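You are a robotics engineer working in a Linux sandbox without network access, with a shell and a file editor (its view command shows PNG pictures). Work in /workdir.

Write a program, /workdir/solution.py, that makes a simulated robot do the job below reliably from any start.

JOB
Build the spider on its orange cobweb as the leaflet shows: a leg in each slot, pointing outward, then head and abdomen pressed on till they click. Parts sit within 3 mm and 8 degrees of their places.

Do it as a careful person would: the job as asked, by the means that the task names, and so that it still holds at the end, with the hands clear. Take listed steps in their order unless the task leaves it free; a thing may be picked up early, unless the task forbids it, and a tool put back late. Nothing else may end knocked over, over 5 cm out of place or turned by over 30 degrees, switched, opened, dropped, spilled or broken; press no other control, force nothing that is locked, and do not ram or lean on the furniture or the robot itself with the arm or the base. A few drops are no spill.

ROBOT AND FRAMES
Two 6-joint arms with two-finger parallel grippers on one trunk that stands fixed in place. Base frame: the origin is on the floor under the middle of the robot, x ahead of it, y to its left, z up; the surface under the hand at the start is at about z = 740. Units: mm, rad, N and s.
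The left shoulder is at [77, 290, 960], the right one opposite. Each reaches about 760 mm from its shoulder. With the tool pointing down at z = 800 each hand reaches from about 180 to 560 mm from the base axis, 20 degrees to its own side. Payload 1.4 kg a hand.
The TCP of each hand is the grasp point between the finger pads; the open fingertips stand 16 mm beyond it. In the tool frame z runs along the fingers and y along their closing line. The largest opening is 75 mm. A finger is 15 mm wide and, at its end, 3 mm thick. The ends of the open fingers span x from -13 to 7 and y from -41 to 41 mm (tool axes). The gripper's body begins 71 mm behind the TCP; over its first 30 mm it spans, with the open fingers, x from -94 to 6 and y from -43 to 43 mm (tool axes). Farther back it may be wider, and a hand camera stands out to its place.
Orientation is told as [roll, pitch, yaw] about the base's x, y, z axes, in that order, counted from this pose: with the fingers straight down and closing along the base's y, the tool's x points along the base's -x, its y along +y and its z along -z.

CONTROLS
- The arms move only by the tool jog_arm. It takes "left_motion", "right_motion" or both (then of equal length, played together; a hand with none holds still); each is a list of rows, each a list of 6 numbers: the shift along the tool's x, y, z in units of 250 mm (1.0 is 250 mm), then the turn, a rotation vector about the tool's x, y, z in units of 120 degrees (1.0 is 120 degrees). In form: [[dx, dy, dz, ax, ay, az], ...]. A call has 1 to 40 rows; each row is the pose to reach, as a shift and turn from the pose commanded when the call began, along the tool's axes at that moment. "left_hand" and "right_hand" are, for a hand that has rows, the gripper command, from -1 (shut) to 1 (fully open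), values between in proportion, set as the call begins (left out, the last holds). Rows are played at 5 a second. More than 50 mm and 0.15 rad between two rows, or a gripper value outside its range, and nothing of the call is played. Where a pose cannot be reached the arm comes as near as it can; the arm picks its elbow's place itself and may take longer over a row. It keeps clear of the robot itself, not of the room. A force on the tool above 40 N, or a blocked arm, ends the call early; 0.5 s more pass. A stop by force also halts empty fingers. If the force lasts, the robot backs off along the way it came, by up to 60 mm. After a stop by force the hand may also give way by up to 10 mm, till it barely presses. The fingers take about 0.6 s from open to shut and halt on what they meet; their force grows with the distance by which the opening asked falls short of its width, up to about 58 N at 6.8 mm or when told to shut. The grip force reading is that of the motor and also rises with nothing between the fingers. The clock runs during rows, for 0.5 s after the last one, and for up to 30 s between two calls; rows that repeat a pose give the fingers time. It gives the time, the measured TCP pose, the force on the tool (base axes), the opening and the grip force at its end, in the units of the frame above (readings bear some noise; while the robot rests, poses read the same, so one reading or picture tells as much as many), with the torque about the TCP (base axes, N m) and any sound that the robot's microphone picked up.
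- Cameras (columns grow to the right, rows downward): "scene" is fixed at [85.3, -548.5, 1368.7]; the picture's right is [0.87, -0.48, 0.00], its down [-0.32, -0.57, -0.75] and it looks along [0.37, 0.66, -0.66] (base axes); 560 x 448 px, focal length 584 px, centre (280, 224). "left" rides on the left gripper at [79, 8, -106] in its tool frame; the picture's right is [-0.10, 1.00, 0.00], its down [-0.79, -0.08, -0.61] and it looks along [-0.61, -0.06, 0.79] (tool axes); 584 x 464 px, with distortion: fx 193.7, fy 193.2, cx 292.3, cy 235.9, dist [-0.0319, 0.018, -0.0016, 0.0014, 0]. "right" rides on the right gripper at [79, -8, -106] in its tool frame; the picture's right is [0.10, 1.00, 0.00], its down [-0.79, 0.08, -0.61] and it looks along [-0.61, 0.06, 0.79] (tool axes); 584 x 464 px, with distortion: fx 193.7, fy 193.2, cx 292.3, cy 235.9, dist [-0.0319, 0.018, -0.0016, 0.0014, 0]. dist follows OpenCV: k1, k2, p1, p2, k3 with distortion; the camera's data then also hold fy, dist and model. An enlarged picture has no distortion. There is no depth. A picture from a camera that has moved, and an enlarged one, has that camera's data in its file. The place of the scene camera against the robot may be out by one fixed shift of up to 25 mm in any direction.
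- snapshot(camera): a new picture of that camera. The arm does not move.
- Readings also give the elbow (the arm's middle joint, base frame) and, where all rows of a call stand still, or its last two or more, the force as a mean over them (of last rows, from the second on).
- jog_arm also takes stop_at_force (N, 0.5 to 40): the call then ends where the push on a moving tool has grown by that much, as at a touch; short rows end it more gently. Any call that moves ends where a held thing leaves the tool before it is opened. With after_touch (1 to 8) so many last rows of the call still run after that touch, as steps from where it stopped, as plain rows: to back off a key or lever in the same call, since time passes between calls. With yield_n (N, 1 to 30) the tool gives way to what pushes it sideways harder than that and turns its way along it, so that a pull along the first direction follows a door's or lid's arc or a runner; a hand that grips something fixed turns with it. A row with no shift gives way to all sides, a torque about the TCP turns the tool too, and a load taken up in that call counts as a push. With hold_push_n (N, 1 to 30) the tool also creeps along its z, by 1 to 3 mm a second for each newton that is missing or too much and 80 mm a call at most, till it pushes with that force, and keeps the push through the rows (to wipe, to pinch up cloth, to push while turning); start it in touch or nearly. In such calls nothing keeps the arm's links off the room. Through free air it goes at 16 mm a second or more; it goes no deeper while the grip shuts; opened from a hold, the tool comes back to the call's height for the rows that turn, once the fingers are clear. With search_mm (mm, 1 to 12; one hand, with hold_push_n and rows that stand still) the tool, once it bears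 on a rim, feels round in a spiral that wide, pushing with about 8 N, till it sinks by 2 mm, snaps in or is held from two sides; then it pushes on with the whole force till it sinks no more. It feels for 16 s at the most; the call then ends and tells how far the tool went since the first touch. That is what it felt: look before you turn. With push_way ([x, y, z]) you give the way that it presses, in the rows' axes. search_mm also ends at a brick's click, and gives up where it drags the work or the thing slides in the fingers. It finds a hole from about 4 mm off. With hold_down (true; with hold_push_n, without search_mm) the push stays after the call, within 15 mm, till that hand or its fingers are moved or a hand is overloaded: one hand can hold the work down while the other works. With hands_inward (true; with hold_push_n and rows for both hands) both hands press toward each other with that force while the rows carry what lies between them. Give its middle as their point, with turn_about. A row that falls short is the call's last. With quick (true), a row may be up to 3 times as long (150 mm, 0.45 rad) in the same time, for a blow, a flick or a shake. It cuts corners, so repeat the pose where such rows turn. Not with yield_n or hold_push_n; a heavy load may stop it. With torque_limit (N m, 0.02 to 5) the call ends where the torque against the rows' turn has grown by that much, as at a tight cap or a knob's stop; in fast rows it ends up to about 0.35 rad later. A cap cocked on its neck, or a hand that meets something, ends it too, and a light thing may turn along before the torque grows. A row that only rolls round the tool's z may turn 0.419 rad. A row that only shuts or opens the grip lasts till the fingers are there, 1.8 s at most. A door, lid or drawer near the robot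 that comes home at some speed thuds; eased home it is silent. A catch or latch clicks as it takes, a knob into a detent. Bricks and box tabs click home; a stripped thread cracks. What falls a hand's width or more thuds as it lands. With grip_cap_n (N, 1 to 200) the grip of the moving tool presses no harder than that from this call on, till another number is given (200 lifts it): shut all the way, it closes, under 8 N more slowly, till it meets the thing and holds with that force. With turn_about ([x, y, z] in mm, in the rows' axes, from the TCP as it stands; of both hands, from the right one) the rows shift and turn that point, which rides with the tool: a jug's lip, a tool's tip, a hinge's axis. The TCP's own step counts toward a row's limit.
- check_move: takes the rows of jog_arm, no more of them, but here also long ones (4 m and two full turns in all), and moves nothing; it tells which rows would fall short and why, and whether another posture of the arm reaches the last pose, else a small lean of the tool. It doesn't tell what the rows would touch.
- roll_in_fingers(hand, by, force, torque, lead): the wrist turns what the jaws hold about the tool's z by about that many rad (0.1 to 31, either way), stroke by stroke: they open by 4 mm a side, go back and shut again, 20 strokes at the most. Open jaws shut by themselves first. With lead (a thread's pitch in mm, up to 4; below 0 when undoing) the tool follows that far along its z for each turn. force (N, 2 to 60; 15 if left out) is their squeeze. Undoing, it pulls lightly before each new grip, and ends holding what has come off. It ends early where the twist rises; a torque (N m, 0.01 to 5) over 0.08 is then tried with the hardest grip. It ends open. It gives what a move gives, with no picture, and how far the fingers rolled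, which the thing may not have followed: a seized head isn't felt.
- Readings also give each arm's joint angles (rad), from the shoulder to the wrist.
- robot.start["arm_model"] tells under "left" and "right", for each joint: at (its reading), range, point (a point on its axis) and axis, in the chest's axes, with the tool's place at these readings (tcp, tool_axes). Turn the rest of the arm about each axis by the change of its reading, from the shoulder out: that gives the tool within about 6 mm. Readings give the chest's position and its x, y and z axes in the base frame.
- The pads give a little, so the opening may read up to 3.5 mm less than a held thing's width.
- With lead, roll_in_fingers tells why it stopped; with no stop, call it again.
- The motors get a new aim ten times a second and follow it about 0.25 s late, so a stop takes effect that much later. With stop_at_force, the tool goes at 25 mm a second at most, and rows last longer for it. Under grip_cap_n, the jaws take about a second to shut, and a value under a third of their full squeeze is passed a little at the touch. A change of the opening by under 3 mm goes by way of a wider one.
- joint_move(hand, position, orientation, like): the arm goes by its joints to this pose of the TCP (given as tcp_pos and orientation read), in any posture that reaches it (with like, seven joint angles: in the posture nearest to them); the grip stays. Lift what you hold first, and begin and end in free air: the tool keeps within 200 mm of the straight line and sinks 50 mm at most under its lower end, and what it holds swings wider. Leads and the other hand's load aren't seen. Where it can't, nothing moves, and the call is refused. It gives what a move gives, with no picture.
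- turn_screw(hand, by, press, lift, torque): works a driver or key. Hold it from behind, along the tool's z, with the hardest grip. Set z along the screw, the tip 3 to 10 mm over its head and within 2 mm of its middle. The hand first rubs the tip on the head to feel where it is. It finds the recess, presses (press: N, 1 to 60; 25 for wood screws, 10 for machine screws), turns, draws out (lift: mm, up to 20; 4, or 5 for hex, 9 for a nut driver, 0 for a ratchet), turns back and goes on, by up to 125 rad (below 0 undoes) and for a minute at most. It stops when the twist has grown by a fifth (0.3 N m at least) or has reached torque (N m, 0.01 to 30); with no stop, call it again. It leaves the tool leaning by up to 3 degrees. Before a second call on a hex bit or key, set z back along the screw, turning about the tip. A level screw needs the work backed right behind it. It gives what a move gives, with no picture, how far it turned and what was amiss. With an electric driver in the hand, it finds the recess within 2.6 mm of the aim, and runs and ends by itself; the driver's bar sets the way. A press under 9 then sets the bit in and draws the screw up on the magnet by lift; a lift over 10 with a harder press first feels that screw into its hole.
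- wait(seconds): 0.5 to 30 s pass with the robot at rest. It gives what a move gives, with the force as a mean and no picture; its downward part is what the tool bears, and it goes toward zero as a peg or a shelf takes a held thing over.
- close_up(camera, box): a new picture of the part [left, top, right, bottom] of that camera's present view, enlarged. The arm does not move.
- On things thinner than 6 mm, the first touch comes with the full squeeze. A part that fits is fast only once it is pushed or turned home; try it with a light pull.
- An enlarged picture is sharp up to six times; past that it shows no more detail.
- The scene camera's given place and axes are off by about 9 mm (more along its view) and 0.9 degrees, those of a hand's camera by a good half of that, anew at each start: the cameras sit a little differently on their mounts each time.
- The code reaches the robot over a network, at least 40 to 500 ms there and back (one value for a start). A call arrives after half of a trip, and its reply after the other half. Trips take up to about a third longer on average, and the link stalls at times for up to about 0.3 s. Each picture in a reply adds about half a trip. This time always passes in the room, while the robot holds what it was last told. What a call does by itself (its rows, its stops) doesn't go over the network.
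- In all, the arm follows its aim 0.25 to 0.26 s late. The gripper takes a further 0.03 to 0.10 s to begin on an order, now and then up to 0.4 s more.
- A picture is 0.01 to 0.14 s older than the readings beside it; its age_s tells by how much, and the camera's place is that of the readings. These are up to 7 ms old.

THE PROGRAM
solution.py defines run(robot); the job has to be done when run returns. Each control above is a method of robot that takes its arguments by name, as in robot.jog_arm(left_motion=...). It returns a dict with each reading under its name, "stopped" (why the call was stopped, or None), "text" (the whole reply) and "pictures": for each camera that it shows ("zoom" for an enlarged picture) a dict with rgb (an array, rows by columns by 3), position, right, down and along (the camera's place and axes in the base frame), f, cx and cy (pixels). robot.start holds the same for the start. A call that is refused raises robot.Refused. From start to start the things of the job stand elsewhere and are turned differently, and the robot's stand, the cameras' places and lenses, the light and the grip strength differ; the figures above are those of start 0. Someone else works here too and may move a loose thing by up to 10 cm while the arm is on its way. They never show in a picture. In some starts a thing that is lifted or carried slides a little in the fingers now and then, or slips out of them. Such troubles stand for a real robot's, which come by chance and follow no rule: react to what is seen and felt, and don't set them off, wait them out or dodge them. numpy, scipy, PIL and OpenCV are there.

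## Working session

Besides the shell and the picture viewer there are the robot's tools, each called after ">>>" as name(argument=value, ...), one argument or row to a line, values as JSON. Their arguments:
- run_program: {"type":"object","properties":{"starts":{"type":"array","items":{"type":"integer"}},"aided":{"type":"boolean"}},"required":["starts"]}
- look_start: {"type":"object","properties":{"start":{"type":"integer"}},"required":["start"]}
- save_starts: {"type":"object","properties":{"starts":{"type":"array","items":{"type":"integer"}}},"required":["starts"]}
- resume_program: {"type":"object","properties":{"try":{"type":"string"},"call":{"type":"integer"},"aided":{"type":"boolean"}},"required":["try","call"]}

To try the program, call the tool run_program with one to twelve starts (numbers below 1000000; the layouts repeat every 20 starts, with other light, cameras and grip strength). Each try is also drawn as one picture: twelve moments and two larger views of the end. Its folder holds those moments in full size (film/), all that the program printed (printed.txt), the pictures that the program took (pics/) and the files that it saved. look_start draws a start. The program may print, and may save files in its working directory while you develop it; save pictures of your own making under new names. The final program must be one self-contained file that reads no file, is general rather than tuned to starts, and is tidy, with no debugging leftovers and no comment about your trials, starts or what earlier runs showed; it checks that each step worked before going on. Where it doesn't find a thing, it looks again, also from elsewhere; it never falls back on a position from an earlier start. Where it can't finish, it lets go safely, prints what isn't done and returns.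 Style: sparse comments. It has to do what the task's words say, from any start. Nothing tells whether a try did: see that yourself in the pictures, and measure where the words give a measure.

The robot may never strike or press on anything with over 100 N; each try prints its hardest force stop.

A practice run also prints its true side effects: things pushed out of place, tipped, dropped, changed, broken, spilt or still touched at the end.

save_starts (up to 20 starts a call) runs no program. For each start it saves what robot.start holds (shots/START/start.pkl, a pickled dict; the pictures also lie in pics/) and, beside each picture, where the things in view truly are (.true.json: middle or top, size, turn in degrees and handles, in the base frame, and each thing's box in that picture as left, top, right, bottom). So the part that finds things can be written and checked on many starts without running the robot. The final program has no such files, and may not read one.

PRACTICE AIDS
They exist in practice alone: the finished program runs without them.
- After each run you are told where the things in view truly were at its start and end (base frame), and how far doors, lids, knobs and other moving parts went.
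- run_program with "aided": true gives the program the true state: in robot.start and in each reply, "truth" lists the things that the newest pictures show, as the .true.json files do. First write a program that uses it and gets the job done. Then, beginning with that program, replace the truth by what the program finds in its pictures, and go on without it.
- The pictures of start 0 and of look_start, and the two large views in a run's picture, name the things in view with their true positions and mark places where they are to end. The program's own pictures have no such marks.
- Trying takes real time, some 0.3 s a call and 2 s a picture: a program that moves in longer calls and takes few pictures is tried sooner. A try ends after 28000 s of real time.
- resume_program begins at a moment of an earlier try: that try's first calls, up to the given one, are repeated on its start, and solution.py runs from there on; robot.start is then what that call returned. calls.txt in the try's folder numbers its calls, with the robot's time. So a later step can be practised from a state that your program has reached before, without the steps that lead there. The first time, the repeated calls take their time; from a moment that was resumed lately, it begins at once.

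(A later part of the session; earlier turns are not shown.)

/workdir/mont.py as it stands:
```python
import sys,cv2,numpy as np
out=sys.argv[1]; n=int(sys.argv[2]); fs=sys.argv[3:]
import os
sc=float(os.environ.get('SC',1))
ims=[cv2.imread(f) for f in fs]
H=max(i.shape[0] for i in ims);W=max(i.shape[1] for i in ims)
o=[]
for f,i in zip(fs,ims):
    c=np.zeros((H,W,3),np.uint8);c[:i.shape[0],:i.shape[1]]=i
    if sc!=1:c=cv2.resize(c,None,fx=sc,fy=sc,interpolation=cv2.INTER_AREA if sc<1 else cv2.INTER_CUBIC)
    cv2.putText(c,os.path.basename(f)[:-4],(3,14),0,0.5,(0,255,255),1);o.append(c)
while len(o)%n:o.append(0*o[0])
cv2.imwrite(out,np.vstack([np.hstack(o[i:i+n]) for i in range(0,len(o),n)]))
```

```bash
mkdir -p /workdir/src; cd /workdir; cat > src/xlib.py <<'E'
import numpy as np, cv2, time, pickle
from scipy.spatial.transform import Rotation as Ro
np.set_printoptions(precision=2,suppress=True,linewidth=160)
R0=np.diag([-1.,1,-1])
def rv(v): return Ro.from_rotvec(v).as_matrix()
def lg(R): return Ro.from_matrix(R).as_rotvec()
def tool(yaw,lean=0,roll=0):
    return rv([0,0,np.radians(yaw)])@rv([0,-np.radians(lean),0])@rv([np.radians(roll),0,0])@R0
def rpy(R): return Ro.from_matrix(R@R0).as_euler('xyz')
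class X:
    def __init__(s,robot): s.r=robot; s.o=robot.start; s.log=[]; s.zooms=[]
    def pose(s,h): return np.array(s.o[h+'_tcp_pos']),Ro.from_euler('xyz',s.o[h+'_orientation']).as_matrix()@R0
    def took(s,o):
        if 'left_tcp_pos' in o: s.o=o
        return o
    def jm(s,h,p,R,**k):
        try: return s.took(s.r.joint_move(hand=h,position=[float(a) for a in p],orientation=[float(a) for a in rpy(R)],**k))
        except s.r.Refused as e: print('refused',e)
    def rel(s,h,d,w=(0,0,0),step=20,hold=1,grip=None,**k):
        p,R=s.pose(h); d=R.T@np.array(d,float); w=R.T@np.array(w,float)
        n=int(max(1,np.ceil(np.linalg.norm(d)/step),np.ceil(np.linalg.norm(w)/0.1)))
        rows=[[*(d*min(i,n)/n/250),*(w*min(i,n)/n/np.radians(120))] for i in range(1,n+1+hold)]
        a={h+'_motion':[[float(x) for x in r] for r in rows]}
        if grip is not None: a[h+'_hand']=grip
        return s.took(s.r.jog_arm(**a,**k))
    def go(s,h,p,R,n=2,**k):
        for i in range(n):
            a,A=s.pose(h); o=s.rel(h,np.array(p)-a,lg(R@A.T),**k)
        return o
    def show(s,h,tag=''):
        o=s.o; print(tag,'t',o['time_s'],o[h+'_tcp_pos'],np.degrees(o[h+'_orientation']),'F',o[h+'_contact_force'],'w',o[h+'_width'],o[h+'_gripper_force'],o['stopped'])
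    def cam(s,h):
        return s.r.snapshot(camera=h)['pictures'][h]
    def zoom(s,c,P,p,r):
        d=np.array(p)-P['position']; z=d@P['along']
        x,y=d@P['right']/z,d@P['down']/z
        u,v=P['cx']+P['f']*x,P['cy']+P['f']*y
        hh=r*P['f']/z; H,W=P['rgb'].shape[:2]
        b=[int(max(0,u-hh*W/H)),int(max(0,v-hh)),int(min(W,u+hh*W/H)),int(min(H,v+hh))]
        o=s.r.close_up(camera=c,box=b); Z=o['pictures']['zoom']
        print('zoom',c,b,o['text'],Z['f'],Z['cx'],Z['cy'],Z['along'],P['along'])
        return Z
E
cat > src/e1.py <<'E'
def run(robot):
    x=X(robot)
    t=time.time()
    o=x.jm('left',[330,250,950],tool(0)); x.show('left'); print(o['text'],o.keys(),time.time()-t)
    o=x.jm('right',[388,-10,850],tool(0)); x.show('right')
    t=time.time()
    o=x.rel('right',[0,0,0]); x.show('right'); print(o['text'],o['pictures'].keys(),time.time()-t)
    for ax in range(3):
        for sg in (1,1,1,1,1,1,-1,-1,-1,-1,-1,-1):
            d=np.zeros(3); d[ax]=sg
            x.rel('right',d); x.show('right',str(d))
    P=x.cam('right'); x.zoom('right',P,[388,-3,765],45); x.zoom('right',P,[388,-3,765],100)
    x.rel('right',[0,0,0],grip=-1,hold=4); x.show('right')
    P=x.cam('right'); x.zoom('right',P,x.pose('right')[0],35)
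E
cat src/xlib.py src/e1.py > solution.py
```

```text
(no output)
```

>>> run_program(
  starts=[0],
)

```text
start 0: the program ran to its end; ended at 41 s after 45 calls; force stops 0; side effects: none; picture: runs/004_start0/film.png
truly, at the start (base frame, mm): cobweb stand middle [388.0, -3.0, 760.0], turned -93.0 degrees; spider leg middle [338.0, 154.0, 772.0], turned 90.0 degrees; spider leg middle [380.0, 154.0, 772.0], turned 90.0 degrees; spider leg middle [422.0, 154.0, 772.0], turned 90.0 degrees; spider leg middle [464.0, 154.0, 772.0], turned 90.0 degrees; spider leg middle [338.0, -190.0, 772.0], turned -90.0 degrees; spider leg middle [380.0, -190.0, 772.0], turned -90.0 degrees; spider leg middle [422.0, -190.0, 772.0], turned -90.0 degrees; spider leg middle [464.0, -190.0, 772.0], turned -90.0 degrees; spider head middle [263.0, 145.0, 753.0], turned 0.0 degrees; spider abdomen middle [223.0, -85.0, 761.0], turned 91.0 degrees; backbone middle [351.0, -338.0, 758.0], turned -70.0 degrees; leg bone middle [464.0, -331.0, 767.0], turned 180.0 degrees; ribcage middle [271.0, -358.0, 765.0], turned -98.0 degrees; leg bone middle [464.0, -369.0, 767.0], turned 180.0 degrees; grinning skull middle [352.0, -428.0, 773.0], turned -105.0 degrees
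truly, at the end (base frame, mm): cobweb stand middle [388.0, -3.0, 760.0], turned -93.0 degrees; spider leg middle [338.0, 154.0, 772.0], turned 90.0 degrees; spider leg middle [380.0, 154.0, 772.0], turned 90.0 degrees; spider leg middle [422.0, 154.0, 772.0], turned 90.0 degrees; spider leg middle [464.0, 154.0, 772.0], turned 90.0 degrees; spider leg middle [338.0, -190.0, 772.0], turned -90.0 degrees; spider leg middle [380.0, -190.0, 772.0], turned -90.0 degrees; spider leg middle [422.0, -190.0, 772.0], turned -90.0 degrees; spider leg middle [464.0, -190.0, 772.0], turned -90.0 degrees; spider head middle [263.0, 145.0, 753.0], turned 0.0 degrees; spider abdomen middle [223.0, -85.0, 761.0], turned 91.0 degrees; leaflet middle [657.0, -52.0, 873.0], turned -81.0 degrees; leg bone middle [464.0, -331.0, 767.0], turned 180.0 degrees; backbone middle [351.0, -338.0, 758.0], turned -70.0 degrees; leg bone middle [464.0, -369.0, 767.0], turned 180.0 degrees; ribcage middle [271.0, -358.0, 765.0], turned -98.0 degrees

[0. 1. 0.] t 18.8 [387.8, -5.7, 850.8] [0.17 0.11 0.23] F [-4.0, -4.1, -1.1] w 74.9 0.1 None
[0. 1. 0.] t 19.8 [388.1, -5.5, 850.6] [0.17 0.11 0.23] F [-4.7, -4.4, -0.4] w 74.9 0.1 None
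[0. 1. 0.] t 20.8 [388.2, -4.0, 850.2] [0.17 0.11 0.23] F [-5.3, -4.9, -0.1] w 74.9 0.0 None
[ 0. -1.  0.] t 21.7 [388.3, -4.7, 850.4] [0.17 0.17 0.11] F [1.6, 1.7, 0.6] w 74.9 0.0 None
[ 0. -1.  0.] t 22.7 [388.2, -5.7, 849.9] [0.11 0.34 0.  ] F [3.0, 2.5, 0.2] w 74.9 0.2 None
[ 0. -1.  0.] t 23.6 [388.2, -6.6, 849.5] [ 0.    0.4  -0.11] F [4.1, 2.9, 0.8] w 74.9 0.0 None
[ 0. -1.  0.] t 24.6 [387.7, -7.6, 849.0] [-0.11  0.46 -0.11] F [4.5, 4.0, 0.1] w 74.9 0.0 None
[ 0. -1.  0.] t 25.6 [387.0, -9.6, 848.6] [-0.11  0.63 -0.17] F [6.8, 6.2, -0.4] w 74.9 0.1 None
[ 0. -1.  0.] t 26.6 [386.9, -9.8, 848.4] [-0.17  0.63 -0.17] F [6.0, 3.7, -0.2] w 74.9 0.0 None
[0. 0. 1.] t 27.6 [387.4, -10.5, 849.5] [-0.11  0.52 -0.29] F [2.9, 1.8, -1.2] w 74.9 0.1 None
[0. 0. 1.] t 28.5 [388.0, -9.3, 851.0] [ 0.    0.4  -0.23] F [-0.9, 0.1, -1.9] w 74.9 0.1 None
[0. 0. 1.] t 29.5 [388.0, -9.3, 851.1] [ 0.    0.4  -0.23] F [-1.1, -1.4, -1.1] w 74.9 0.0 None
[0. 0. 1.] t 30.5 [387.7, -9.8, 852.7] [ 0.    0.4  -0.23] F [-0.8, 0.3, -2.6] w 74.9 0.2 None
[0. 0. 1.] t 31.4 [387.9, -9.2, 853.4] [ 0.    0.29 -0.17] F [-0.4, -0.7, -1.7] w 74.9 0.0 None
[0. 0. 1.] t 32.4 [387.9, -9.9, 854.3] [ 0.    0.4  -0.29] F [1.1, 1.3, -2.1] w 74.9 0.1 None
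[ 0.  0. -1.] t 33.4 [387.4, -10.0, 853.9] [ 0.    0.4  -0.23] F [6.0, 3.5, -0.7] w 74.9 0.0 None
[ 0.  0. -1.] t 34.3 [387.5, -10.3, 853.7] [ 0.    0.4  -0.29] F [3.2, 3.3, 0.3] w 74.9 0.2 None
[ 0.  0. -1.] t 35.3 [386.8, -10.3, 852.5] [-0.11  0.52 -0.23] F [3.2, 3.0, -0.4] w 74.9 0.1 None
[ 0.  0. -1.] t 36.3 [386.9, -10.1, 852.3] [-0.11  0.52 -0.23] F [0.4, -0.5, 0.1] w 74.9 0.2 None
[ 0.  0. -1.] t 37.2 [387.2, -9.9, 851.5] [ 0.    0.4  -0.23] F [2.2, 0.6, 0.9] w 74.9 0.1 None
[ 0.  0. -1.] t 38.2 [387.5, -9.4, 850.4] [ 0.    0.4  -0.23] F [-4.6, -4.2, -0.3] w 74.9 0.0 None
zoom right [244, 141, 353, 228] 5.26 times; it has an f, cx and cy of its own 1018.0 259.7 503.3 [ 0.6   0.06 -0.79] [ 0.6   0.06 -0.79]
zoom right [177, 88, 419, 281] 2.36 times; it has an f, cx and cy of its own 456.7 279.2 353.6 [ 0.6   0.06 -0.79] [ 0.6   0.06 -0.79]
 t 40.5 [387.3, -9.9, 848.0] [-0.11  0.23 -0.23] F [3.8, 3.3, 0.6] w 0.2 40.9 None
zoom right [228, 182, 356, 284] 4.49 times; it has an f, cx and cy of its own 869.7 293.7 243.8 [ 0.61  0.06 -0.79] [ 0.61  0.06 -0.79]
```

```bash
cd /workdir; cat runs/004*/printed.txt; ls runs/004*/pics
```

```text
 t 1.1 [329.8, 250.8, 949.6] [0.29 0.17 0.17] F [4.4, -0.6, 0.7] w 75.1 0.0 None
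time_s: 1.1
left_tcp_pos: [329.8, 250.8, 949.6]
left_orientation: [0.005, 0.003, 0.003]
left_contact_force: [4.4, -0.6, 0.7]
left_moment: [0.04, 0.05, 0.03]
left_width: 75.1
left_gripper_force: 0.0
left_joint angles: [0.157, 0.183, 0.0, 1.745, 1.216, 1.576, 0.161]
left_elbow: [129.0, 286.8, 1219.6]
right_tcp_pos: [350.4, -181.8, 957.7]
right_orientation: [0.007, -0.004, 0.005]
right_contact_force: [0.0, 0.9, 0.3]
right_moment: [0.01, 0.01, -0.01]
right_width: 74.9
right_gripper_force: 0.0
right_joint angles: [0.339, 0.314, 0.0, 1.548, 1.274, 1.566, 0.333]
right_elbow: [159.9, -267.5, 1211.3]
chest position: [0.0, 0.0, 960.0]
chest axes: [[1.0, 0.0, 0.0], [0.0, 1.0, 0.0], [0.0, 0.0, 1.0]] dict_keys(['stopped', 'text', 'time_s', 'left_tcp_pos', 'left_orientation', 'left_contact_force', 'left_moment', 'left_width', 'left_gripper_force', 'left_joint angles', 'left_elbow', 'right_tcp_pos', 'right_orientation', 'right_contact_force', 'right_moment', 'right_width', 'right_gripper_force', 'right_joint angles', 'right_elbow', 'chest position', 'chest axes', 'pictures']) 1.071256160736084
 t 2.3 [388.6, -9.8, 851.1] [0.17 0.   0.23] F [-4.5, -4.0, -0.1] w 74.9 0.1 None
 t 3.2 [388.2, -9.4, 851.0] [0.29 0.11 0.23] F [-4.1, -2.9, 0.6] w 74.9 0.1 None
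time_s: 3.2
left_tcp_pos: [329.6, 251.2, 949.6]
left_orientation: [0.005, 0.005, 0.005]
left_contact_force: [3.6, -0.4, 0.8]
left_mean force: [4.29, -0.48, 0.8]
left_moment: [0.08, 0.01, 0.03]
left_width: 75.1
left_gripper_force: 0.1
left_joint angles: [0.155, 0.183, 0.0, 1.745, 1.216, 1.576, 0.161]
left_elbow: [129.0, 286.8, 1219.6]
right_tcp_pos: [388.2, -9.4, 851.0]
right_orientation: [0.005, 0.002, 0.004]
right_contact_force: [-4.1, -2.9, 0.6]
right_mean force: [-4.4, -3.6, 0.08]
right_moment: [0.0, -0.01, 0.03]
right_width: 74.9
right_gripper_force: 0.1
right_joint angles: [0.661, 0.873, 0.0, 1.091, 1.176, 1.567, 0.658]
right_elbow: [235.7, -160.7, 1130.5]
right joints allow a turn about the tool's z of: [1.396, -2.793]
chest position: [0.0, 0.0, 960.0]
chest axes: [[1.0, 0.0, 0.0], [0.0, 1.0, 0.0], [0.0, 0.0, 1.0]] dict_keys([]) 1.09690523147583
[1. 0. 0.] t 4.2 [389.1, -9.2, 851.0] [0.29 0.11 0.23] F [-6.7, -3.4, -0.2] w 74.9 0.1 None
[1. 0. 0.] t 5.2 [390.4, -8.8, 850.8] [0.29 0.11 0.11] F [-4.2, -3.1, -0.4] w 74.9 0.1 None
[1. 0. 0.] t 6.1 [391.2, -8.7, 850.5] [0.17 0.11 0.11] F [-5.1, -4.1, 0.1] w 74.9 0.0 None
[1. 0. 0.] t 7.1 [392.0, -7.8, 850.3] [0.17 0.11 0.11] F [-5.3, -4.4, -0.7] w 74.9 0.0 None
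[1. 0. 0.] t 8.1 [393.2, -8.6, 850.1] [ 0.23  0.11 -0.11] F [-5.9, -4.3, 0.0] w 74.9 0.0 None
[1. 0. 0.] t 9.0 [393.3, -8.6, 850.1] [ 0.23  0.11 -0.11] F [-5.6, -4.0, -0.5] w 74.9 0.0 None
[-1.  0.  0.] t 10.0 [393.3, -8.6, 850.1] [ 0.23  0.11 -0.11] F [-5.0, -3.5, 0.6] w 74.9 0.1 None
[-1.  0.  0.] t 11.0 [392.3, -9.5, 849.2] [ 0.11  0.34 -0.11] F [2.7, 3.1, -0.2] w 74.9 0.0 None
[-1.  0.  0.] t 11.9 [390.9, -10.3, 848.6] [-0.11  0.52  0.  ] F [5.5, 3.4, 0.2] w 74.9 0.0 None
[-1.  0.  0.] t 12.9 [388.9, -10.3, 848.3] [-0.17  0.57  0.11] F [5.4, 4.1, -1.2] w 74.9 0.0 None
[-1.  0.  0.] t 14.0 [388.0, -10.8, 848.9] [-0.17  0.57  0.11] F [5.7, 4.6, -0.1] w 74.9 0.1 None
[-1.  0.  0.] t 15.0 [387.2, -10.6, 848.5] [-0.17  0.57  0.17] F [6.0, 3.6, -0.1] w 74.9 0.0 None
[0. 1. 0.] t 15.9 [386.8, -9.9, 848.6] [-0.17  0.57  0.17] F [0.6, -1.2, -1.5] w 74.9 0.1 None
[0. 1. 0.] t 16.9 [387.0, -9.0, 849.2] [-0.11  0.52  0.17] F [-1.3, -1.4, -1.5] w 74.9 0.1 None
[0. 1. 0.] t 17.9 [388.3, -6.5, 851.0] [0.17 0.11 0.23] F [-5.6, -4.7, -0.1] w 74.9 0.2 None
[0. 1. 0.] t 18.8 [387.8, -5.7, 850.8] [0.17 0.11 0.23] F [-4.0, -4.1, -1.1] w 74.9 0.1 None
[0. 1. 0.] t 19.8 [388.1, -5.5, 850.6] [0.17 0.11 0.23] F [-4.7, -4.4, -0.4] w 74.9 0.1 None
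[0. 1. 0.] t 20.8 [388.2, -4.0, 850.2] [0.17 0.11 0.23] F [-5.3, -4.9, -0.1] w 74.9 0.0 None
[ 0. -1.  0.] t 21.7 [388.3, -4.7, 850.4] [0.17 0.17 0.11] F [1.6, 1.7, 0.6] w 74.9 0.0 None
[ 0. -1.  0.] t 22.7 [388.2, -5.7, 849.9] [0.11 0.34 0.  ] F [3.0, 2.5, 0.2] w 74.9 0.2 None
[ 0. -1.  0.] t 23.6 [388.2, -6.6, 849.5] [ 0.    0.4  -0.11] F [4.1, 2.9, 0.8] w 74.9 0.0 None
[ 0. -1.  0.] t 24.6 [387.7, -7.6, 849.0] [-0.11  0.46 -0.11] F [4.5, 4.0, 0.1] w 74.9 0.0 None
[ 0. -1.  0.] t 25.6 [387.0, -9.6, 848.6] [-0.11  0.63 -0.17] F [6.8, 6.2, -0.4] w 74.9 0.1 None
[ 0. -1.  0.] t 26.6 [386.9, -9.8, 848.4] [-0.17  0.63 -0.17] F [6.0, 3.7, -0.2] w 74.9 0.0 None
[0. 0. 1.] t 27.6 [387.4, -10.5, 849.5] [-0.11  0.52 -0.29] F [2.9, 1.8, -1.2] w 74.9 0.1 None
[0. 0. 1.] t 28.5 [388.0, -9.3, 851.0] [ 0.    0.4  -0.23] F [-0.9, 0.1, -1.9] w 74.9 0.1 None
[0. 0. 1.] t 29.5 [388.0, -9.3, 851.1] [ 0.    0.4  -0.23] F [-1.1, -1.4, -1.1] w 74.9 0.0 None
[0. 0. 1.] t 30.5 [387.7, -9.8, 852.7] [ 0.    0.4  -0.23] F [-0.8, 0.3, -2.6] w 74.9 0.2 None
[0. 0. 1.] t 31.4 [387.9, -9.2, 853.4] [ 0.    0.29 -0.17] F [-0.4, -0.7, -1.7] w 74.9 0.0 None
[0. 0. 1.] t 32.4 [387.9, -9.9, 854.3] [ 0.    0.4  -0.29] F [1.1, 1.3, -2.1] w 74.9 0.1 None
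[ 0.  0. -1.] t 33.4 [387.4, -10.0, 853.9] [ 0.    0.4  -0.23] F [6.0, 3.5, -0.7] w 74.9 0.0 None
[ 0.  0. -1.] t 34.3 [387.5, -10.3, 853.7] [ 0.    0.4  -0.29] F [3.2, 3.3, 0.3] w 74.9 0.2 None
[ 0.  0. -1.] t 35.3 [386.8, -10.3, 852.5] [-0.11  0.52 -0.23] F [3.2, 3.0, -0.4] w 74.9 0.1 None
[ 0.  0. -1.] t 36.3 [386.9, -10.1, 852.3] [-0.11  0.52 -0.23] F [0.4, -0.5, 0.1] w 74.9 0.2 None
[ 0.  0. -1.] t 37.2 [387.2, -9.9, 851.5] [ 0.    0.4  -0.23] F [2.2, 0.6, 0.9] w 74.9 0.1 None
[ 0.  0. -1.] t 38.2 [387.5, -9.4, 850.4] [ 0.    0.4  -0.23] F [-4.6, -4.2, -0.3] w 74.9 0.0 None
zoom right [244, 141, 353, 228] 5.26 times; it has an f, cx and cy of its own 1018.0 259.7 503.3 [ 0.6   0.06 -0.79] [ 0.6   0.06 -0.79]
zoom right [177, 88, 419, 281] 2.36 times; it has an f, cx and cy of its own 456.7 279.2 353.6 [ 0.6   0.06 -0.79] [ 0.6   0.06 -0.79]
 t 40.5 [387.3, -9.9, 848.0] [-0.11  0.23 -0.23] F [3.8, 3.3, 0.6] w 0.2 40.9 None
zoom right [228, 182, 356, 284] 4.49 times; it has an f, cx and cy of its own 869.7 293.7 243.8 [ 0.61  0.06 -0.79] [ 0.61  0.06 -0.79]
000_left.json
000_left.png
000_right.json
000_right.png
000_scene.json
000_scene.png
046_right.json
046_right.png
047_zoom.json
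047_zoom.png
048_zoom.json
048_zoom.png
051_right.json
051_right.png
052_zoom.json
052_zoom.png
```

```bash
cd /workdir; python3 mont.py pics/a.png 3 runs/004_start0/pics/04*.png runs/004_start0/pics/05*.png
```

```text
(no output)
```

View /workdir/pics/a.png

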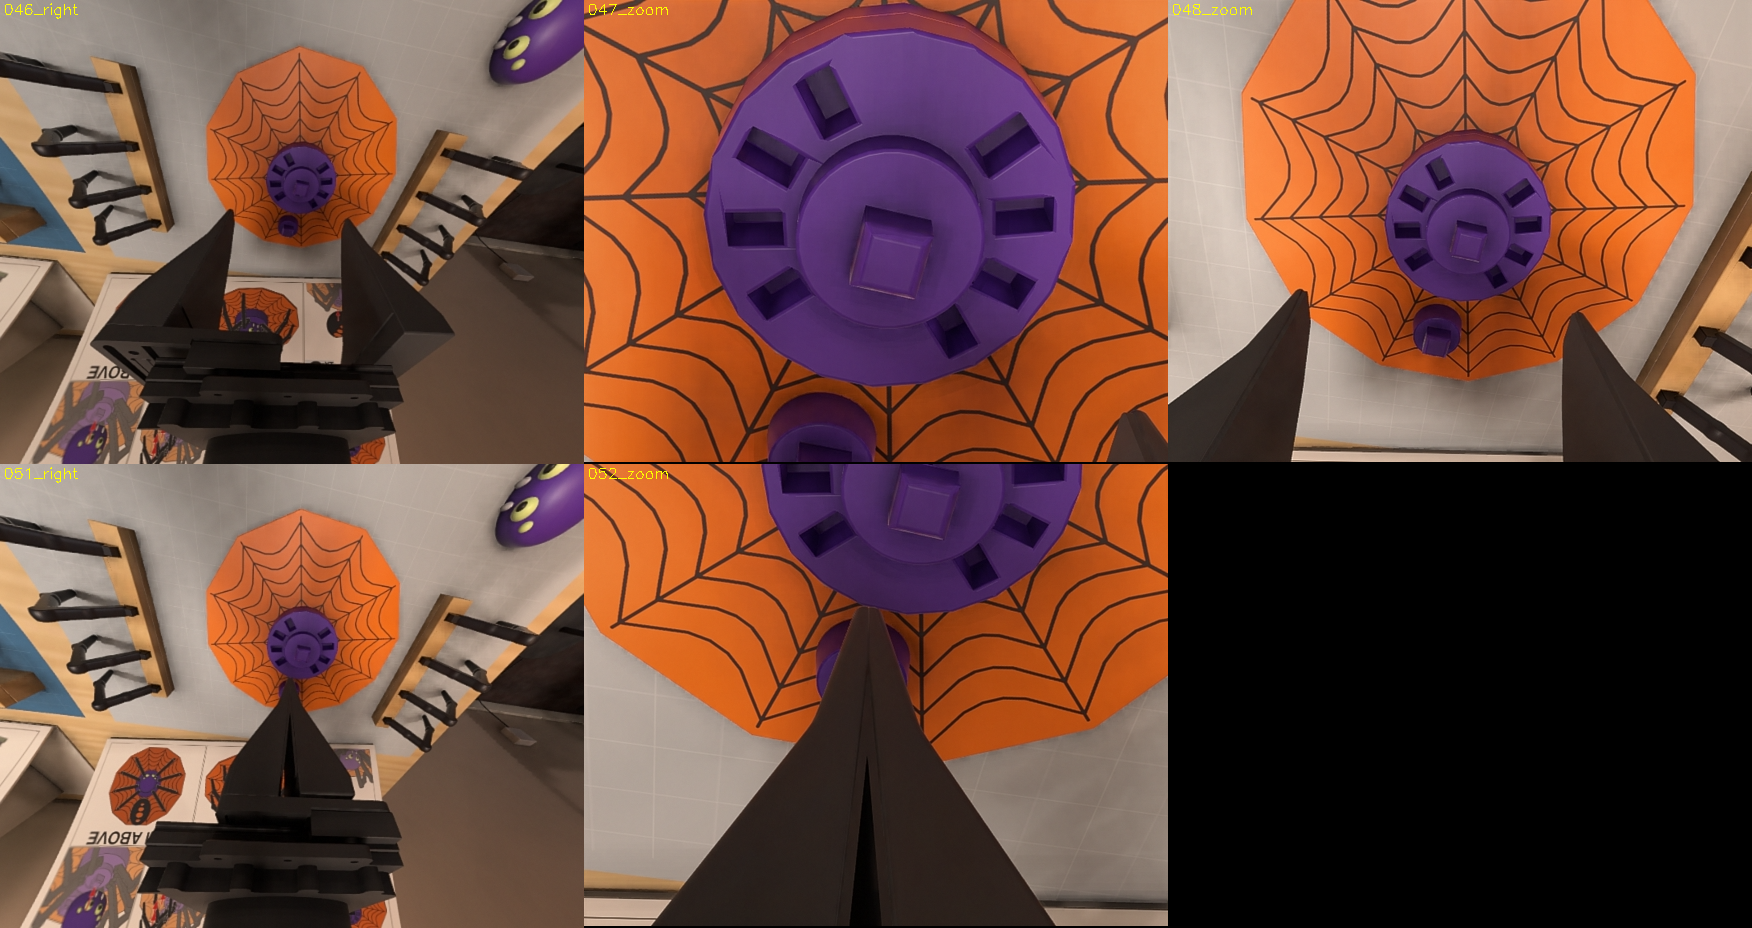

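```bash
cd /workdir; sed -i "/print('zoom'/d" src/xlib.py; cat > src/e2.py <<'E'
def run(robot):
    x=X(robot)
    x.jm('left',[260,330,950],tool(0))
    # side views of legs with right camera
    for p,R in (([290,-200,830],tool(0,20)),([300,-270,830],tool(30,15)),([320,-110,850],tool(-40,15))):
        x.jm('right',np.array(p)+[0,0,40],R); x.jm('right',p,R); x.show('right')
        P=x.cam('right'); x.zoom('right',P,[338,-190,772],48); x.zoom('right',P,[400,-190,772],100)
    x.jm('right',[338,-186,860],tool(-90)); x.rel('right',[0,0,0],grip=-0.25,hold=3); x.show('right')
    P=x.cam('right'); x.zoom('right',P,[338,-180,780],45)
    x.go('right',[338,-186,820],tool(-90)); x.show('right')
    P=x.cam('right'); x.zoom('right',P,[338,-180,780],45)
    x.go('right',[338,-186,797],tool(-90),step=5); x.show('right')
    P=x.cam('right'); x.zoom('right',P,[338,-180,780],45)
    x.jm('left',[270,-40,860],tool(-55,25)); x.show('left')
    Q=x.cam('left'); x.zoom('left',Q,[338,-186,790],60)
    x.rel('right',[0,0,0],grip=-1,hold=4); x.show('right')
    P=x.cam('right'); x.zoom('right',P,[338,-180,780],45)
    x.zoom('left',Q,[338,-186,790],60)
    x.rel('right',[0,0,40],step=4); x.show('right')
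    P=x.cam('right'); x.zoom('right',P,[338,-180,820],45)
    x.zoom('left',Q,[338,-186,820],60)
    x.rel('right',[0,0,40]);
    x.jm('left',[270,130,900],tool(-45,35)); x.show('left')
    x.jm('right',[380,-30,880],tool(45)); x.show('right')
    Q=x.cam('left'); x.zoom('left',Q,[380,-30,860],55); x.zoom('left',Q,[380,-30,900],110)
    P=x.cam('right'); x.zoom('right',P,[372,-38,860],45)
    x.jm('left',[310,40,860],tool(-45,45)); x.show('left')
    Q=x.cam('left'); x.zoom('left',Q,[380,-30,860],55); x.zoom('left',Q,[363,-47,835],20)
E
cat src/xlib.py src/e2.py > solution.py
```

```text
(no output)
```

>>> run_program(
  starts=[0],
)

```text
start 0: the program ran to its end; ended at 29 s after 51 calls; force stops 0; side effects: sp leg4 is still touched; picture: runs/005_start0/film.png
truly, at the start (base frame, mm): cobweb stand middle [388.0, -3.0, 760.0], turned -93.0 degrees; spider leg middle [338.0, 154.0, 772.0], turned 90.0 degrees; spider leg middle [380.0, 154.0, 772.0], turned 90.0 degrees; spider leg middle [422.0, 154.0, 772.0], turned 90.0 degrees; spider leg middle [464.0, 154.0, 772.0], turned 90.0 degrees; spider leg middle [338.0, -190.0, 772.0], turned -90.0 degrees; spider leg middle [380.0, -190.0, 772.0], turned -90.0 degrees; spider leg middle [422.0, -190.0, 772.0], turned -90.0 degrees; spider leg middle [464.0, -190.0, 772.0], turned -90.0 degrees; spider head middle [263.0, 145.0, 753.0], turned 0.0 degrees; spider abdomen middle [223.0, -85.0, 761.0], turned 91.0 degrees; backbone middle [351.0, -338.0, 758.0], turned -70.0 degrees; leg bone middle [464.0, -331.0, 767.0], turned 180.0 degrees; ribcage middle [271.0, -358.0, 765.0], turned -98.0 degrees; leg bone middle [464.0, -369.0, 767.0], turned 180.0 degrees; grinning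 skull middle [352.0, -428.0, 773.0], turned -105.0 degrees
truly, at the end (base frame, mm): cobweb stand middle [388.0, -3.0, 760.0], turned -93.0 degrees; spider leg middle [338.0, 154.0, 772.0], turned 90.0 degrees; spider leg middle [380.0, 154.0, 772.0], turned 90.0 degrees; spider leg middle [422.0, 154.0, 772.0], turned 90.0 degrees; spider leg middle [464.0, 154.0, 772.0], turned 90.0 degrees; spider leg middle [387.0, -26.0, 855.0], turned 49.0 degrees; spider leg middle [380.0, -190.0, 772.0], turned -90.0 degrees; spider leg middle [422.0, -190.0, 772.0], turned -90.0 degrees; spider leg middle [464.0, -190.0, 772.0], turned -90.0 degrees; spider head middle [263.0, 145.0, 753.0], turned 0.0 degrees; spider abdomen middle [223.0, -85.0, 761.0], turned 91.0 degrees; leaflet middle [657.0, -52.0, 873.0], turned -81.0 degrees; leg bone middle [464.0, -331.0, 767.0], turned 180.0 degrees; backbone middle [351.0, -338.0, 758.0], turned -70.0 degrees; leg bone middle [464.0, -369.0, 767.0], turned 180.0 degrees; ribcage middle [271.0, -358.0, 765.0], turned -98.0 degrees
 t 3.4 [289.7, -198.8, 831.4] [ -0.06 -19.88   0.29] F [-0.8, -0.5, 2.8] w 74.9 0.0 None
 t 5.6 [300.5, -270.2, 830.3] [ -0.11 -14.78  30.02] F [0.1, 0.1, 2.8] w 74.9 0.0 None
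 t 8.1 [319.0, -109.5, 851.2] [  0.   -14.67 -39.59] F [-0.3, -0.5, 2.1] w 74.9 0.1 None
 t 11.1 [337.9, -186.4, 859.8] [  0.    -0.23 -90.01] F [2.9, -0.7, 0.5] w 27.9 0.0 None
 t 13.4 [338.4, -186.1, 819.9] [  0.     0.   -90.18] F [-1.8, 0.1, 1.0] w 27.9 0.0 None
 t 16.3 [337.9, -185.7, 796.8] [  0.     0.   -90.13] F [-1.0, 0.1, 0.4] w 27.9 0.1 None
 t 18.0 [269.4, -38.7, 860.3] [ -0.34 -24.69 -54.89] F [-2.3, 4.7, -0.3] w 75.1 0.1 None
 t 20.0 [340.7, -185.0, 797.3] [  0.63   0.06 -90.01] F [0.1, 0.4, 1.6] w 7.2 58.1 None
 t 23.3 [338.1, -186.7, 835.4] [ -0.11  -0.06 -89.78] F [0.4, 0.9, -2.6] w 7.2 58.6 None
 t 26.0 [270.3, 130.3, 900.3] [  0.   -34.49 -44.69] F [2.9, -2.5, 1.8] w 75.1 0.0 None
 t 27.4 [380.4, -29.7, 881.2] [-0.11 -0.69 44.69] F [-6.7, -5.2, -1.6] w 7.2 57.7 None
 t 28.9 [308.8, 40.4, 859.3] [  0.11 -44.81 -45.32] F [-2.8, 2.4, 0.7] w 75.1 0.0 None
```

```bash
cd /workdir; python3 mont.py pics/a.png 4 runs/005_start0/pics/*zoom.png
```

```text
(no output)
```

View /workdir/pics/a.png

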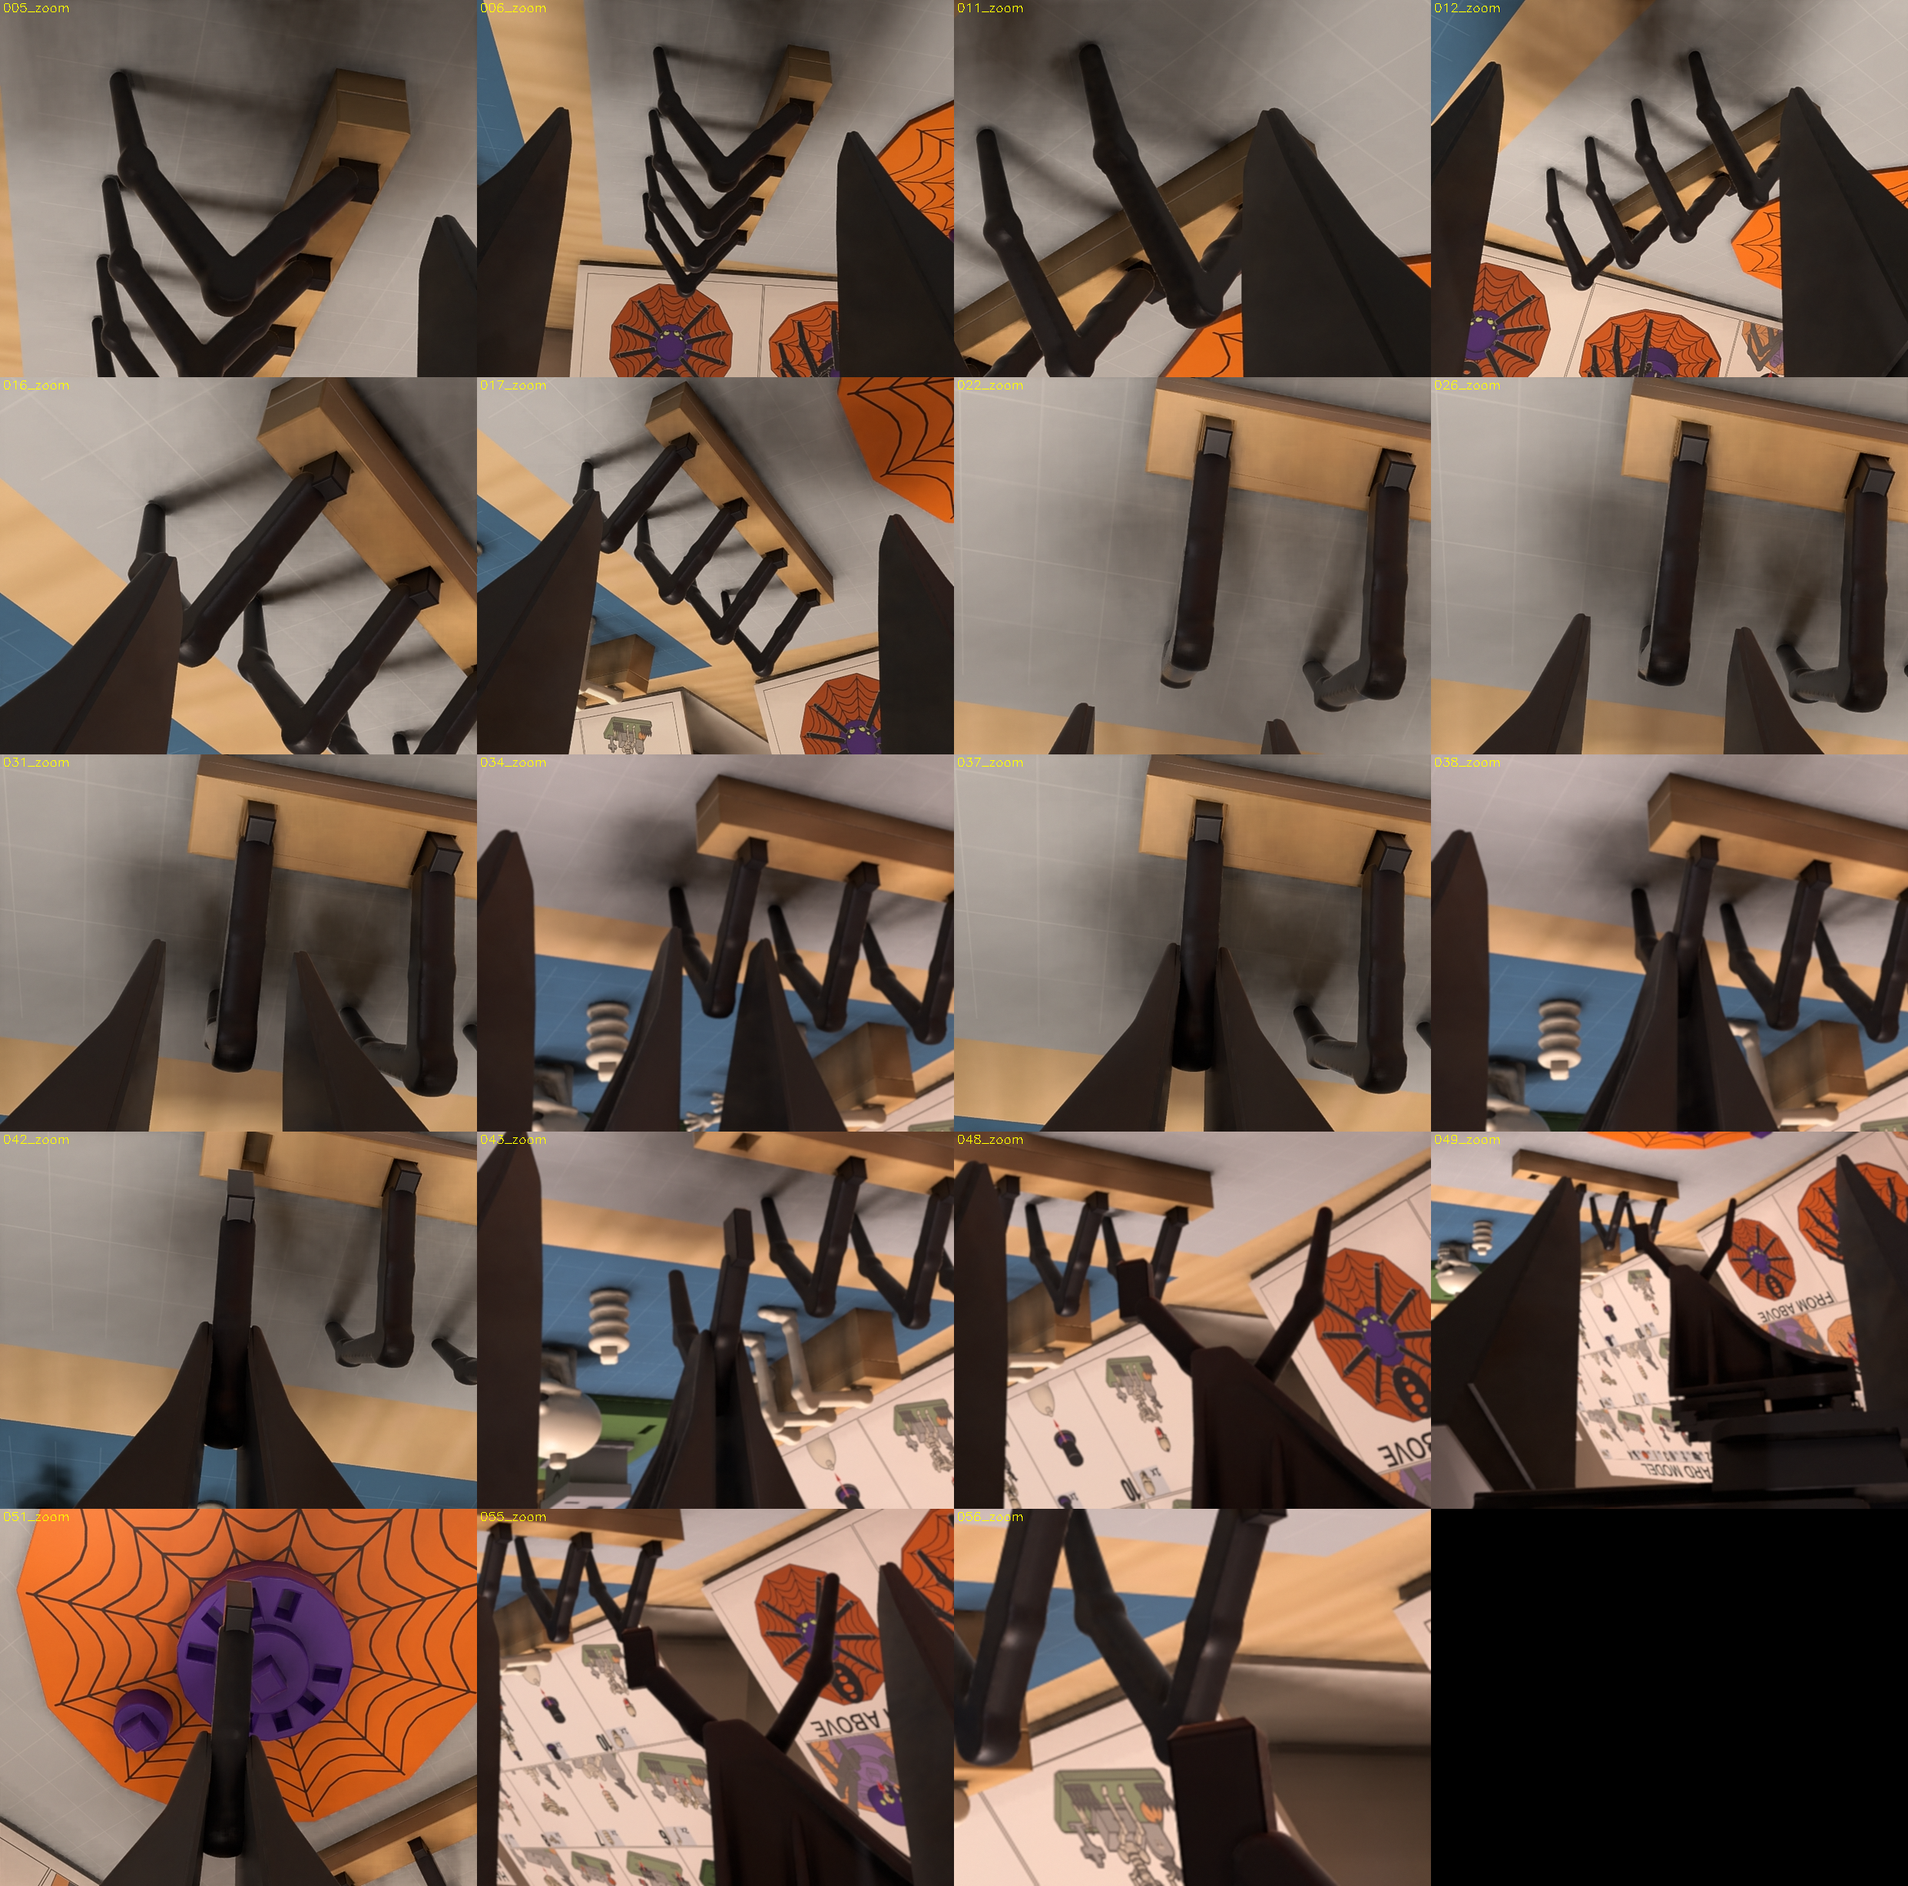

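```bash
cd /workdir; cat > kin1.py <<'E'
import pickle,json,numpy as np,sys
sys.path.insert(0,'src')
from xlib import *
S=pickle.load(open('shots/0/start.pkl','rb'))
class K:
    def __init__(s,m):
        idx=[0,1,3,4,5,6]
        s.a=np.array(m['axis'])[idx]; s.a/=np.linalg.norm(s.a,axis=1)[:,None]
        s.p=np.array(m['point'])[idx]+[0,0,960]; s.q0=np.array(m['at'])[idx]; s.rg=np.array(m['range'])[idx]
        s.t=np.array(m['tcp'])+[0,0,960]; u,_,v=np.linalg.svd(np.array(m['tool_axes']).T); s.R=u@v
    def fk(s,q):
        R=np.eye(3);t=np.zeros(3);A=[];P=[]
        for a,p,d in zip(s.a,s.p,q-s.q0):
            A.append(R@a);P.append(R@p+t)
            r=cv2.Rodrigues(a*d)[0]; t=t+R@(p-r@p);R=R@r
        e=R@s.t+t;A=np.array(A)
        return e,R@s.R,np.vstack([np.cross(A,e-np.array(P)).T,A.T*200])
    def ik(s,p,R,mg=0.08,q4=0.35):
        lo,hi=s.rg[:,0]+mg,s.rg[:,1]-mg; lo[2]=q4
        az=np.arctan2(p[1]-s.p[0,1],p[0]-s.p[0,0]); yaw=np.arctan2(R[1,1],R[0,1])-np.pi/2
        d=(yaw-az+np.pi)%(2*np.pi)-np.pi
        q=np.clip(np.array([az*s.a[0,2],0.9,1.1,1.1,1.57,d*np.sign(s.a[5,2])]),lo,hi)
        for i in range(25):
            e,E,J=s.fk(q); r=np.r_[p-e,200*cv2.Rodrigues(R@E.T)[0].ravel()]
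            if np.abs(r).max()<0.1: return q
            dq=np.linalg.solve(J.T@J+25*np.eye(6),J.T@r); q=np.clip(q+dq*min(1,0.4/np.abs(dq).max()),lo,hi)
KK={h:K(S['arm_model'][h]) for h in ('left','right')}
def rng(h,p,yaw):
    ok=[l for l in range(-40,61,10) if KK[h].ik(p,tool(yaw,l)) is not None]
    return f'{ok[0]:3d}..{ok[-1]:3d}' if ok else '   --   '
if __name__=='__main__':
  for c,yaw in (((388,-3),-93),((449,-23),-85),((490,49),-92),((525,-34),91),((550,30),1),((527,-19),13)):
    print('stand',c,yaw,' hip-side L,R | foot-side L,R')
    for a in (-45,-15,15,45,135,165,195,225):
        th=(yaw+a+180)%360-180; p=np.array([c[0]+54*np.cos(np.radians(th)),c[1]+54*np.sin(np.radians(th)),800])
        print(f'{th:5d}',rng('left',p,th),rng('right',p,th),'|',rng('left',p,th+180),rng('right',p,th+180))
  for y,th in ((150,90),(200,90),(250,90),(-186,-90),(-136,-90),(-86,-90)):
    for x in (288,338,438,514,564):
        p=np.array([x,y,797.])
        print(x,y,rng('left',p,th),rng('right',p,th),'|',rng('left',p,th+180),rng('right',p,th+180))
E
time python3 kin1.py
```

```text
stand (388, -3) -93  hip-side L,R | foot-side L,R
 -138 -40.. 50    --    | -40.. 50 -10.. 60
 -108 -10.. 60    --    | -40..-10 -20.. 60
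  -78  10.. 60 -40.. 10 |    --    -30.. 60
  -48  10.. 60 -40.. 60 |    --    -40.. 40
   42 -30.. 60  10.. 60 | -40.. 30    --   
   72 -40.. 20  10.. 60 | -30.. 60    --   
  102    --    -10.. 60 | -20.. 60    --   
  132    --    -40.. 60 | -10.. 60 -40.. 40
stand (449, -23) -85  hip-side L,R | foot-side L,R
 -130 -10.. 50    --    | -40.. 30 -10.. 60
 -100  20.. 60    --    |    --    -10.. 60
  -70  20.. 60 -40.. 40 |    --    -30.. 60
  -40  20.. 60   0.. 60 |    --    -40.. 10
   50 -10.. 60  20.. 60 | -40.. 30    --   
   80 -40.. 10  10.. 60 | -10.. 60    --   
  110    --      0.. 60 |   0.. 60 -40.. 10
  140    --    -40.. 40 |   0.. 60 -30.. 60
stand (490, 49) -92  hip-side L,R | foot-side L,R
 -137 -40.. 30    --    | -20.. 60  10.. 60
 -107   0.. 60    --    | -40.. 10  10.. 60
  -77  20.. 60 -40..  0 |    --     20.. 60
  -47  20.. 60    --    |    --       --   
   43  10.. 60  30.. 60 | -40.. 10    --   
   73 -40.. 40  30.. 60 | -20.. 60    --   
  103    --     40.. 60 | -10.. 60 -40..-20
  133    --       --    |   0.. 60    --   
stand (525, -34) 91  hip-side L,R | foot-side L,R
   46    --     30.. 60 |    --       --   
   76 -40..-20  30.. 60 |  40.. 60    --   
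  106    --     30.. 60 |  20.. 60 -40..-10
  136    --    -40.. 10 |  10.. 60  10.. 60
 -134    --       --    |    --      0.. 60
 -104  50.. 60    --    | -40..-40   0.. 60
  -74  40.. 60 -40.. 10 |    --     10.. 50
  -44  40.. 60  30.. 60 |    --    -40..-10
stand (550, 30) 1  hip-side L,R | foot-side L,R
  -44  40.. 60    --    |    --       --   
  -14  40.. 60  50.. 60 |    --       --   
   16  40.. 60  40.. 60 |    --       --   
   46  60.. 60  40.. 60 |    --       --   
  136    --       --    |  10.. 60    --   
  166    --       --    |  10.. 60  30.. 60
 -164    --       --    |  10.. 60  20.. 60
 -134    --       --    |    --     20.. 60
stand (527, -19) 13  hip-side L,R | foot-side L,R
  -32  40.. 60  40.. 60 |    --    -40..-30
   -2  40.. 60  30.. 60 |    --       --   
   28  40.. 60  30.. 60 |    --       --   
   58    --     30.. 60 |    --       --   
  148    --    -40.. 10 |  10.. 60  10.. 60
  178    --       --    |  10.. 60  10.. 60
 -152 -40..  0    --    |  20.. 60  10.. 60
 -122    --       --    |    --     10.. 60
288 150 -40..-10  10.. 60 | -40.. 60    --   
338 150 -40..  0  20.. 60 | -40.. 60    --   
438 150 -40.. 10  30.. 60 | -30.. 60    --   
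514 150 -40.. 20  50.. 60 | -10.. 60    --   
564 150 -40.. 10    --    |  10.. 60    --   
288 200 -40.. 10  20.. 60 | -40.. 60    --   
338 200 -40.. 10  30.. 60 | -40.. 60    --   
438 200 -40.. 20  40.. 60 | -40.. 60    --   
514 200 -40.. 30    --    | -30.. 60    --   
564 200 -40.. 20    --    |   0.. 60    --   
288 250 -40.. 20  30.. 60 | -40.. 50    --   
338 250 -40.. 30  40.. 60 | -40.. 50    --   
438 250 -40.. 40  60.. 60 | -40.. 60    --   
514 250 -40.. 40    --    | -40.. 60    --   
564 250 -40.. 30    --    | -10.. 60    --   
288 -186  20.. 60 -40..  0 |    --    -40.. 60
338 -186  20.. 60 -40.. 10 |    --    -40.. 60
438 -186  40.. 60 -40.. 20 |    --    -40.. 60
514 -186  60.. 60 -40.. 30 |    --    -20.. 60
564 -186    --    -40.. 10 |    --      0.. 60
288 -136  10.. 60 -40..-10 |    --    -40.. 60
338 -136  10.. 60 -40..  0 |    --    -40.. 60
438 -136  30.. 60 -40.. 10 |    --    -30.. 60
514 -136  50.. 60 -40.. 20 |    --    -10.. 60
564 -136    --    -40..  0 |    --     20.. 60
288 -86 -10.. 60 -40..-40 |    --    -40.. 60
338 -86   0.. 60 -40..-30 |    --    -30.. 60
438 -86  20.. 60 -40..-10 |    --    -20.. 60
514 -86  40.. 60 -40..  0 |    --      0.. 60
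564 -86  60.. 60 -40..-10 |    --     30.. 60
real	0m32.640s
user	0m32.193s
sys	0m0.148s
```

```bash
cd /workdir; cat > src/e3.py <<'E'
def run(robot):
    x=X(robot)
    x.jm('left',[260,330,950],tool(0))
    for p,R in (([370,-30,830],tool(30,25)),([420,-10,870],tool(10,-15))):
        x.jm('right',np.array(p)+[0,0,40],R); x.jm('right',p,R); x.show('right')
        P=x.cam('right'); x.zoom('right',P,[400,-3,765],48); x.zoom('right',P,[388,-3,745],110)
    x.jm('right',[388,-3,840],tool(-3)); x.rel('right',[0,0,0],grip=-0.2,hold=3); x.show('right')
    x.go('right',[388,-3,787],tool(-3),step=6); x.show('right')
    x.zoom('right',P if 0 else x.cam('right'),[388,-3,765],48)
    x.rel('right',[0,0,0],grip=-1,hold=4); x.show('right')
    robot.wait(seconds=1)
    x.rel('right',[0,0,0],hold=3); x.show('right','before')
    x.rel('right',[0,0,15],step=2,hold=3,stop_at_force=15); x.show('right','lifted')
    x.cam('scene')
    if not x.o['stopped']:
        x.rel('right',[60,-15,0],[0,0,0.7],step=5,hold=3); x.show('right','moved')
        x.cam('scene')
        x.rel('right',[0,0,-16],step=2,hold=3,stop_at_force=8); x.show('right','down')
    x.rel('right',[0,0,0],grip=0,hold=3)
    x.rel('right',[0,0,60]); x.cam('right')
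E
cat src/xlib.py src/e3.py > solution.py
```

```text
(no output)
```

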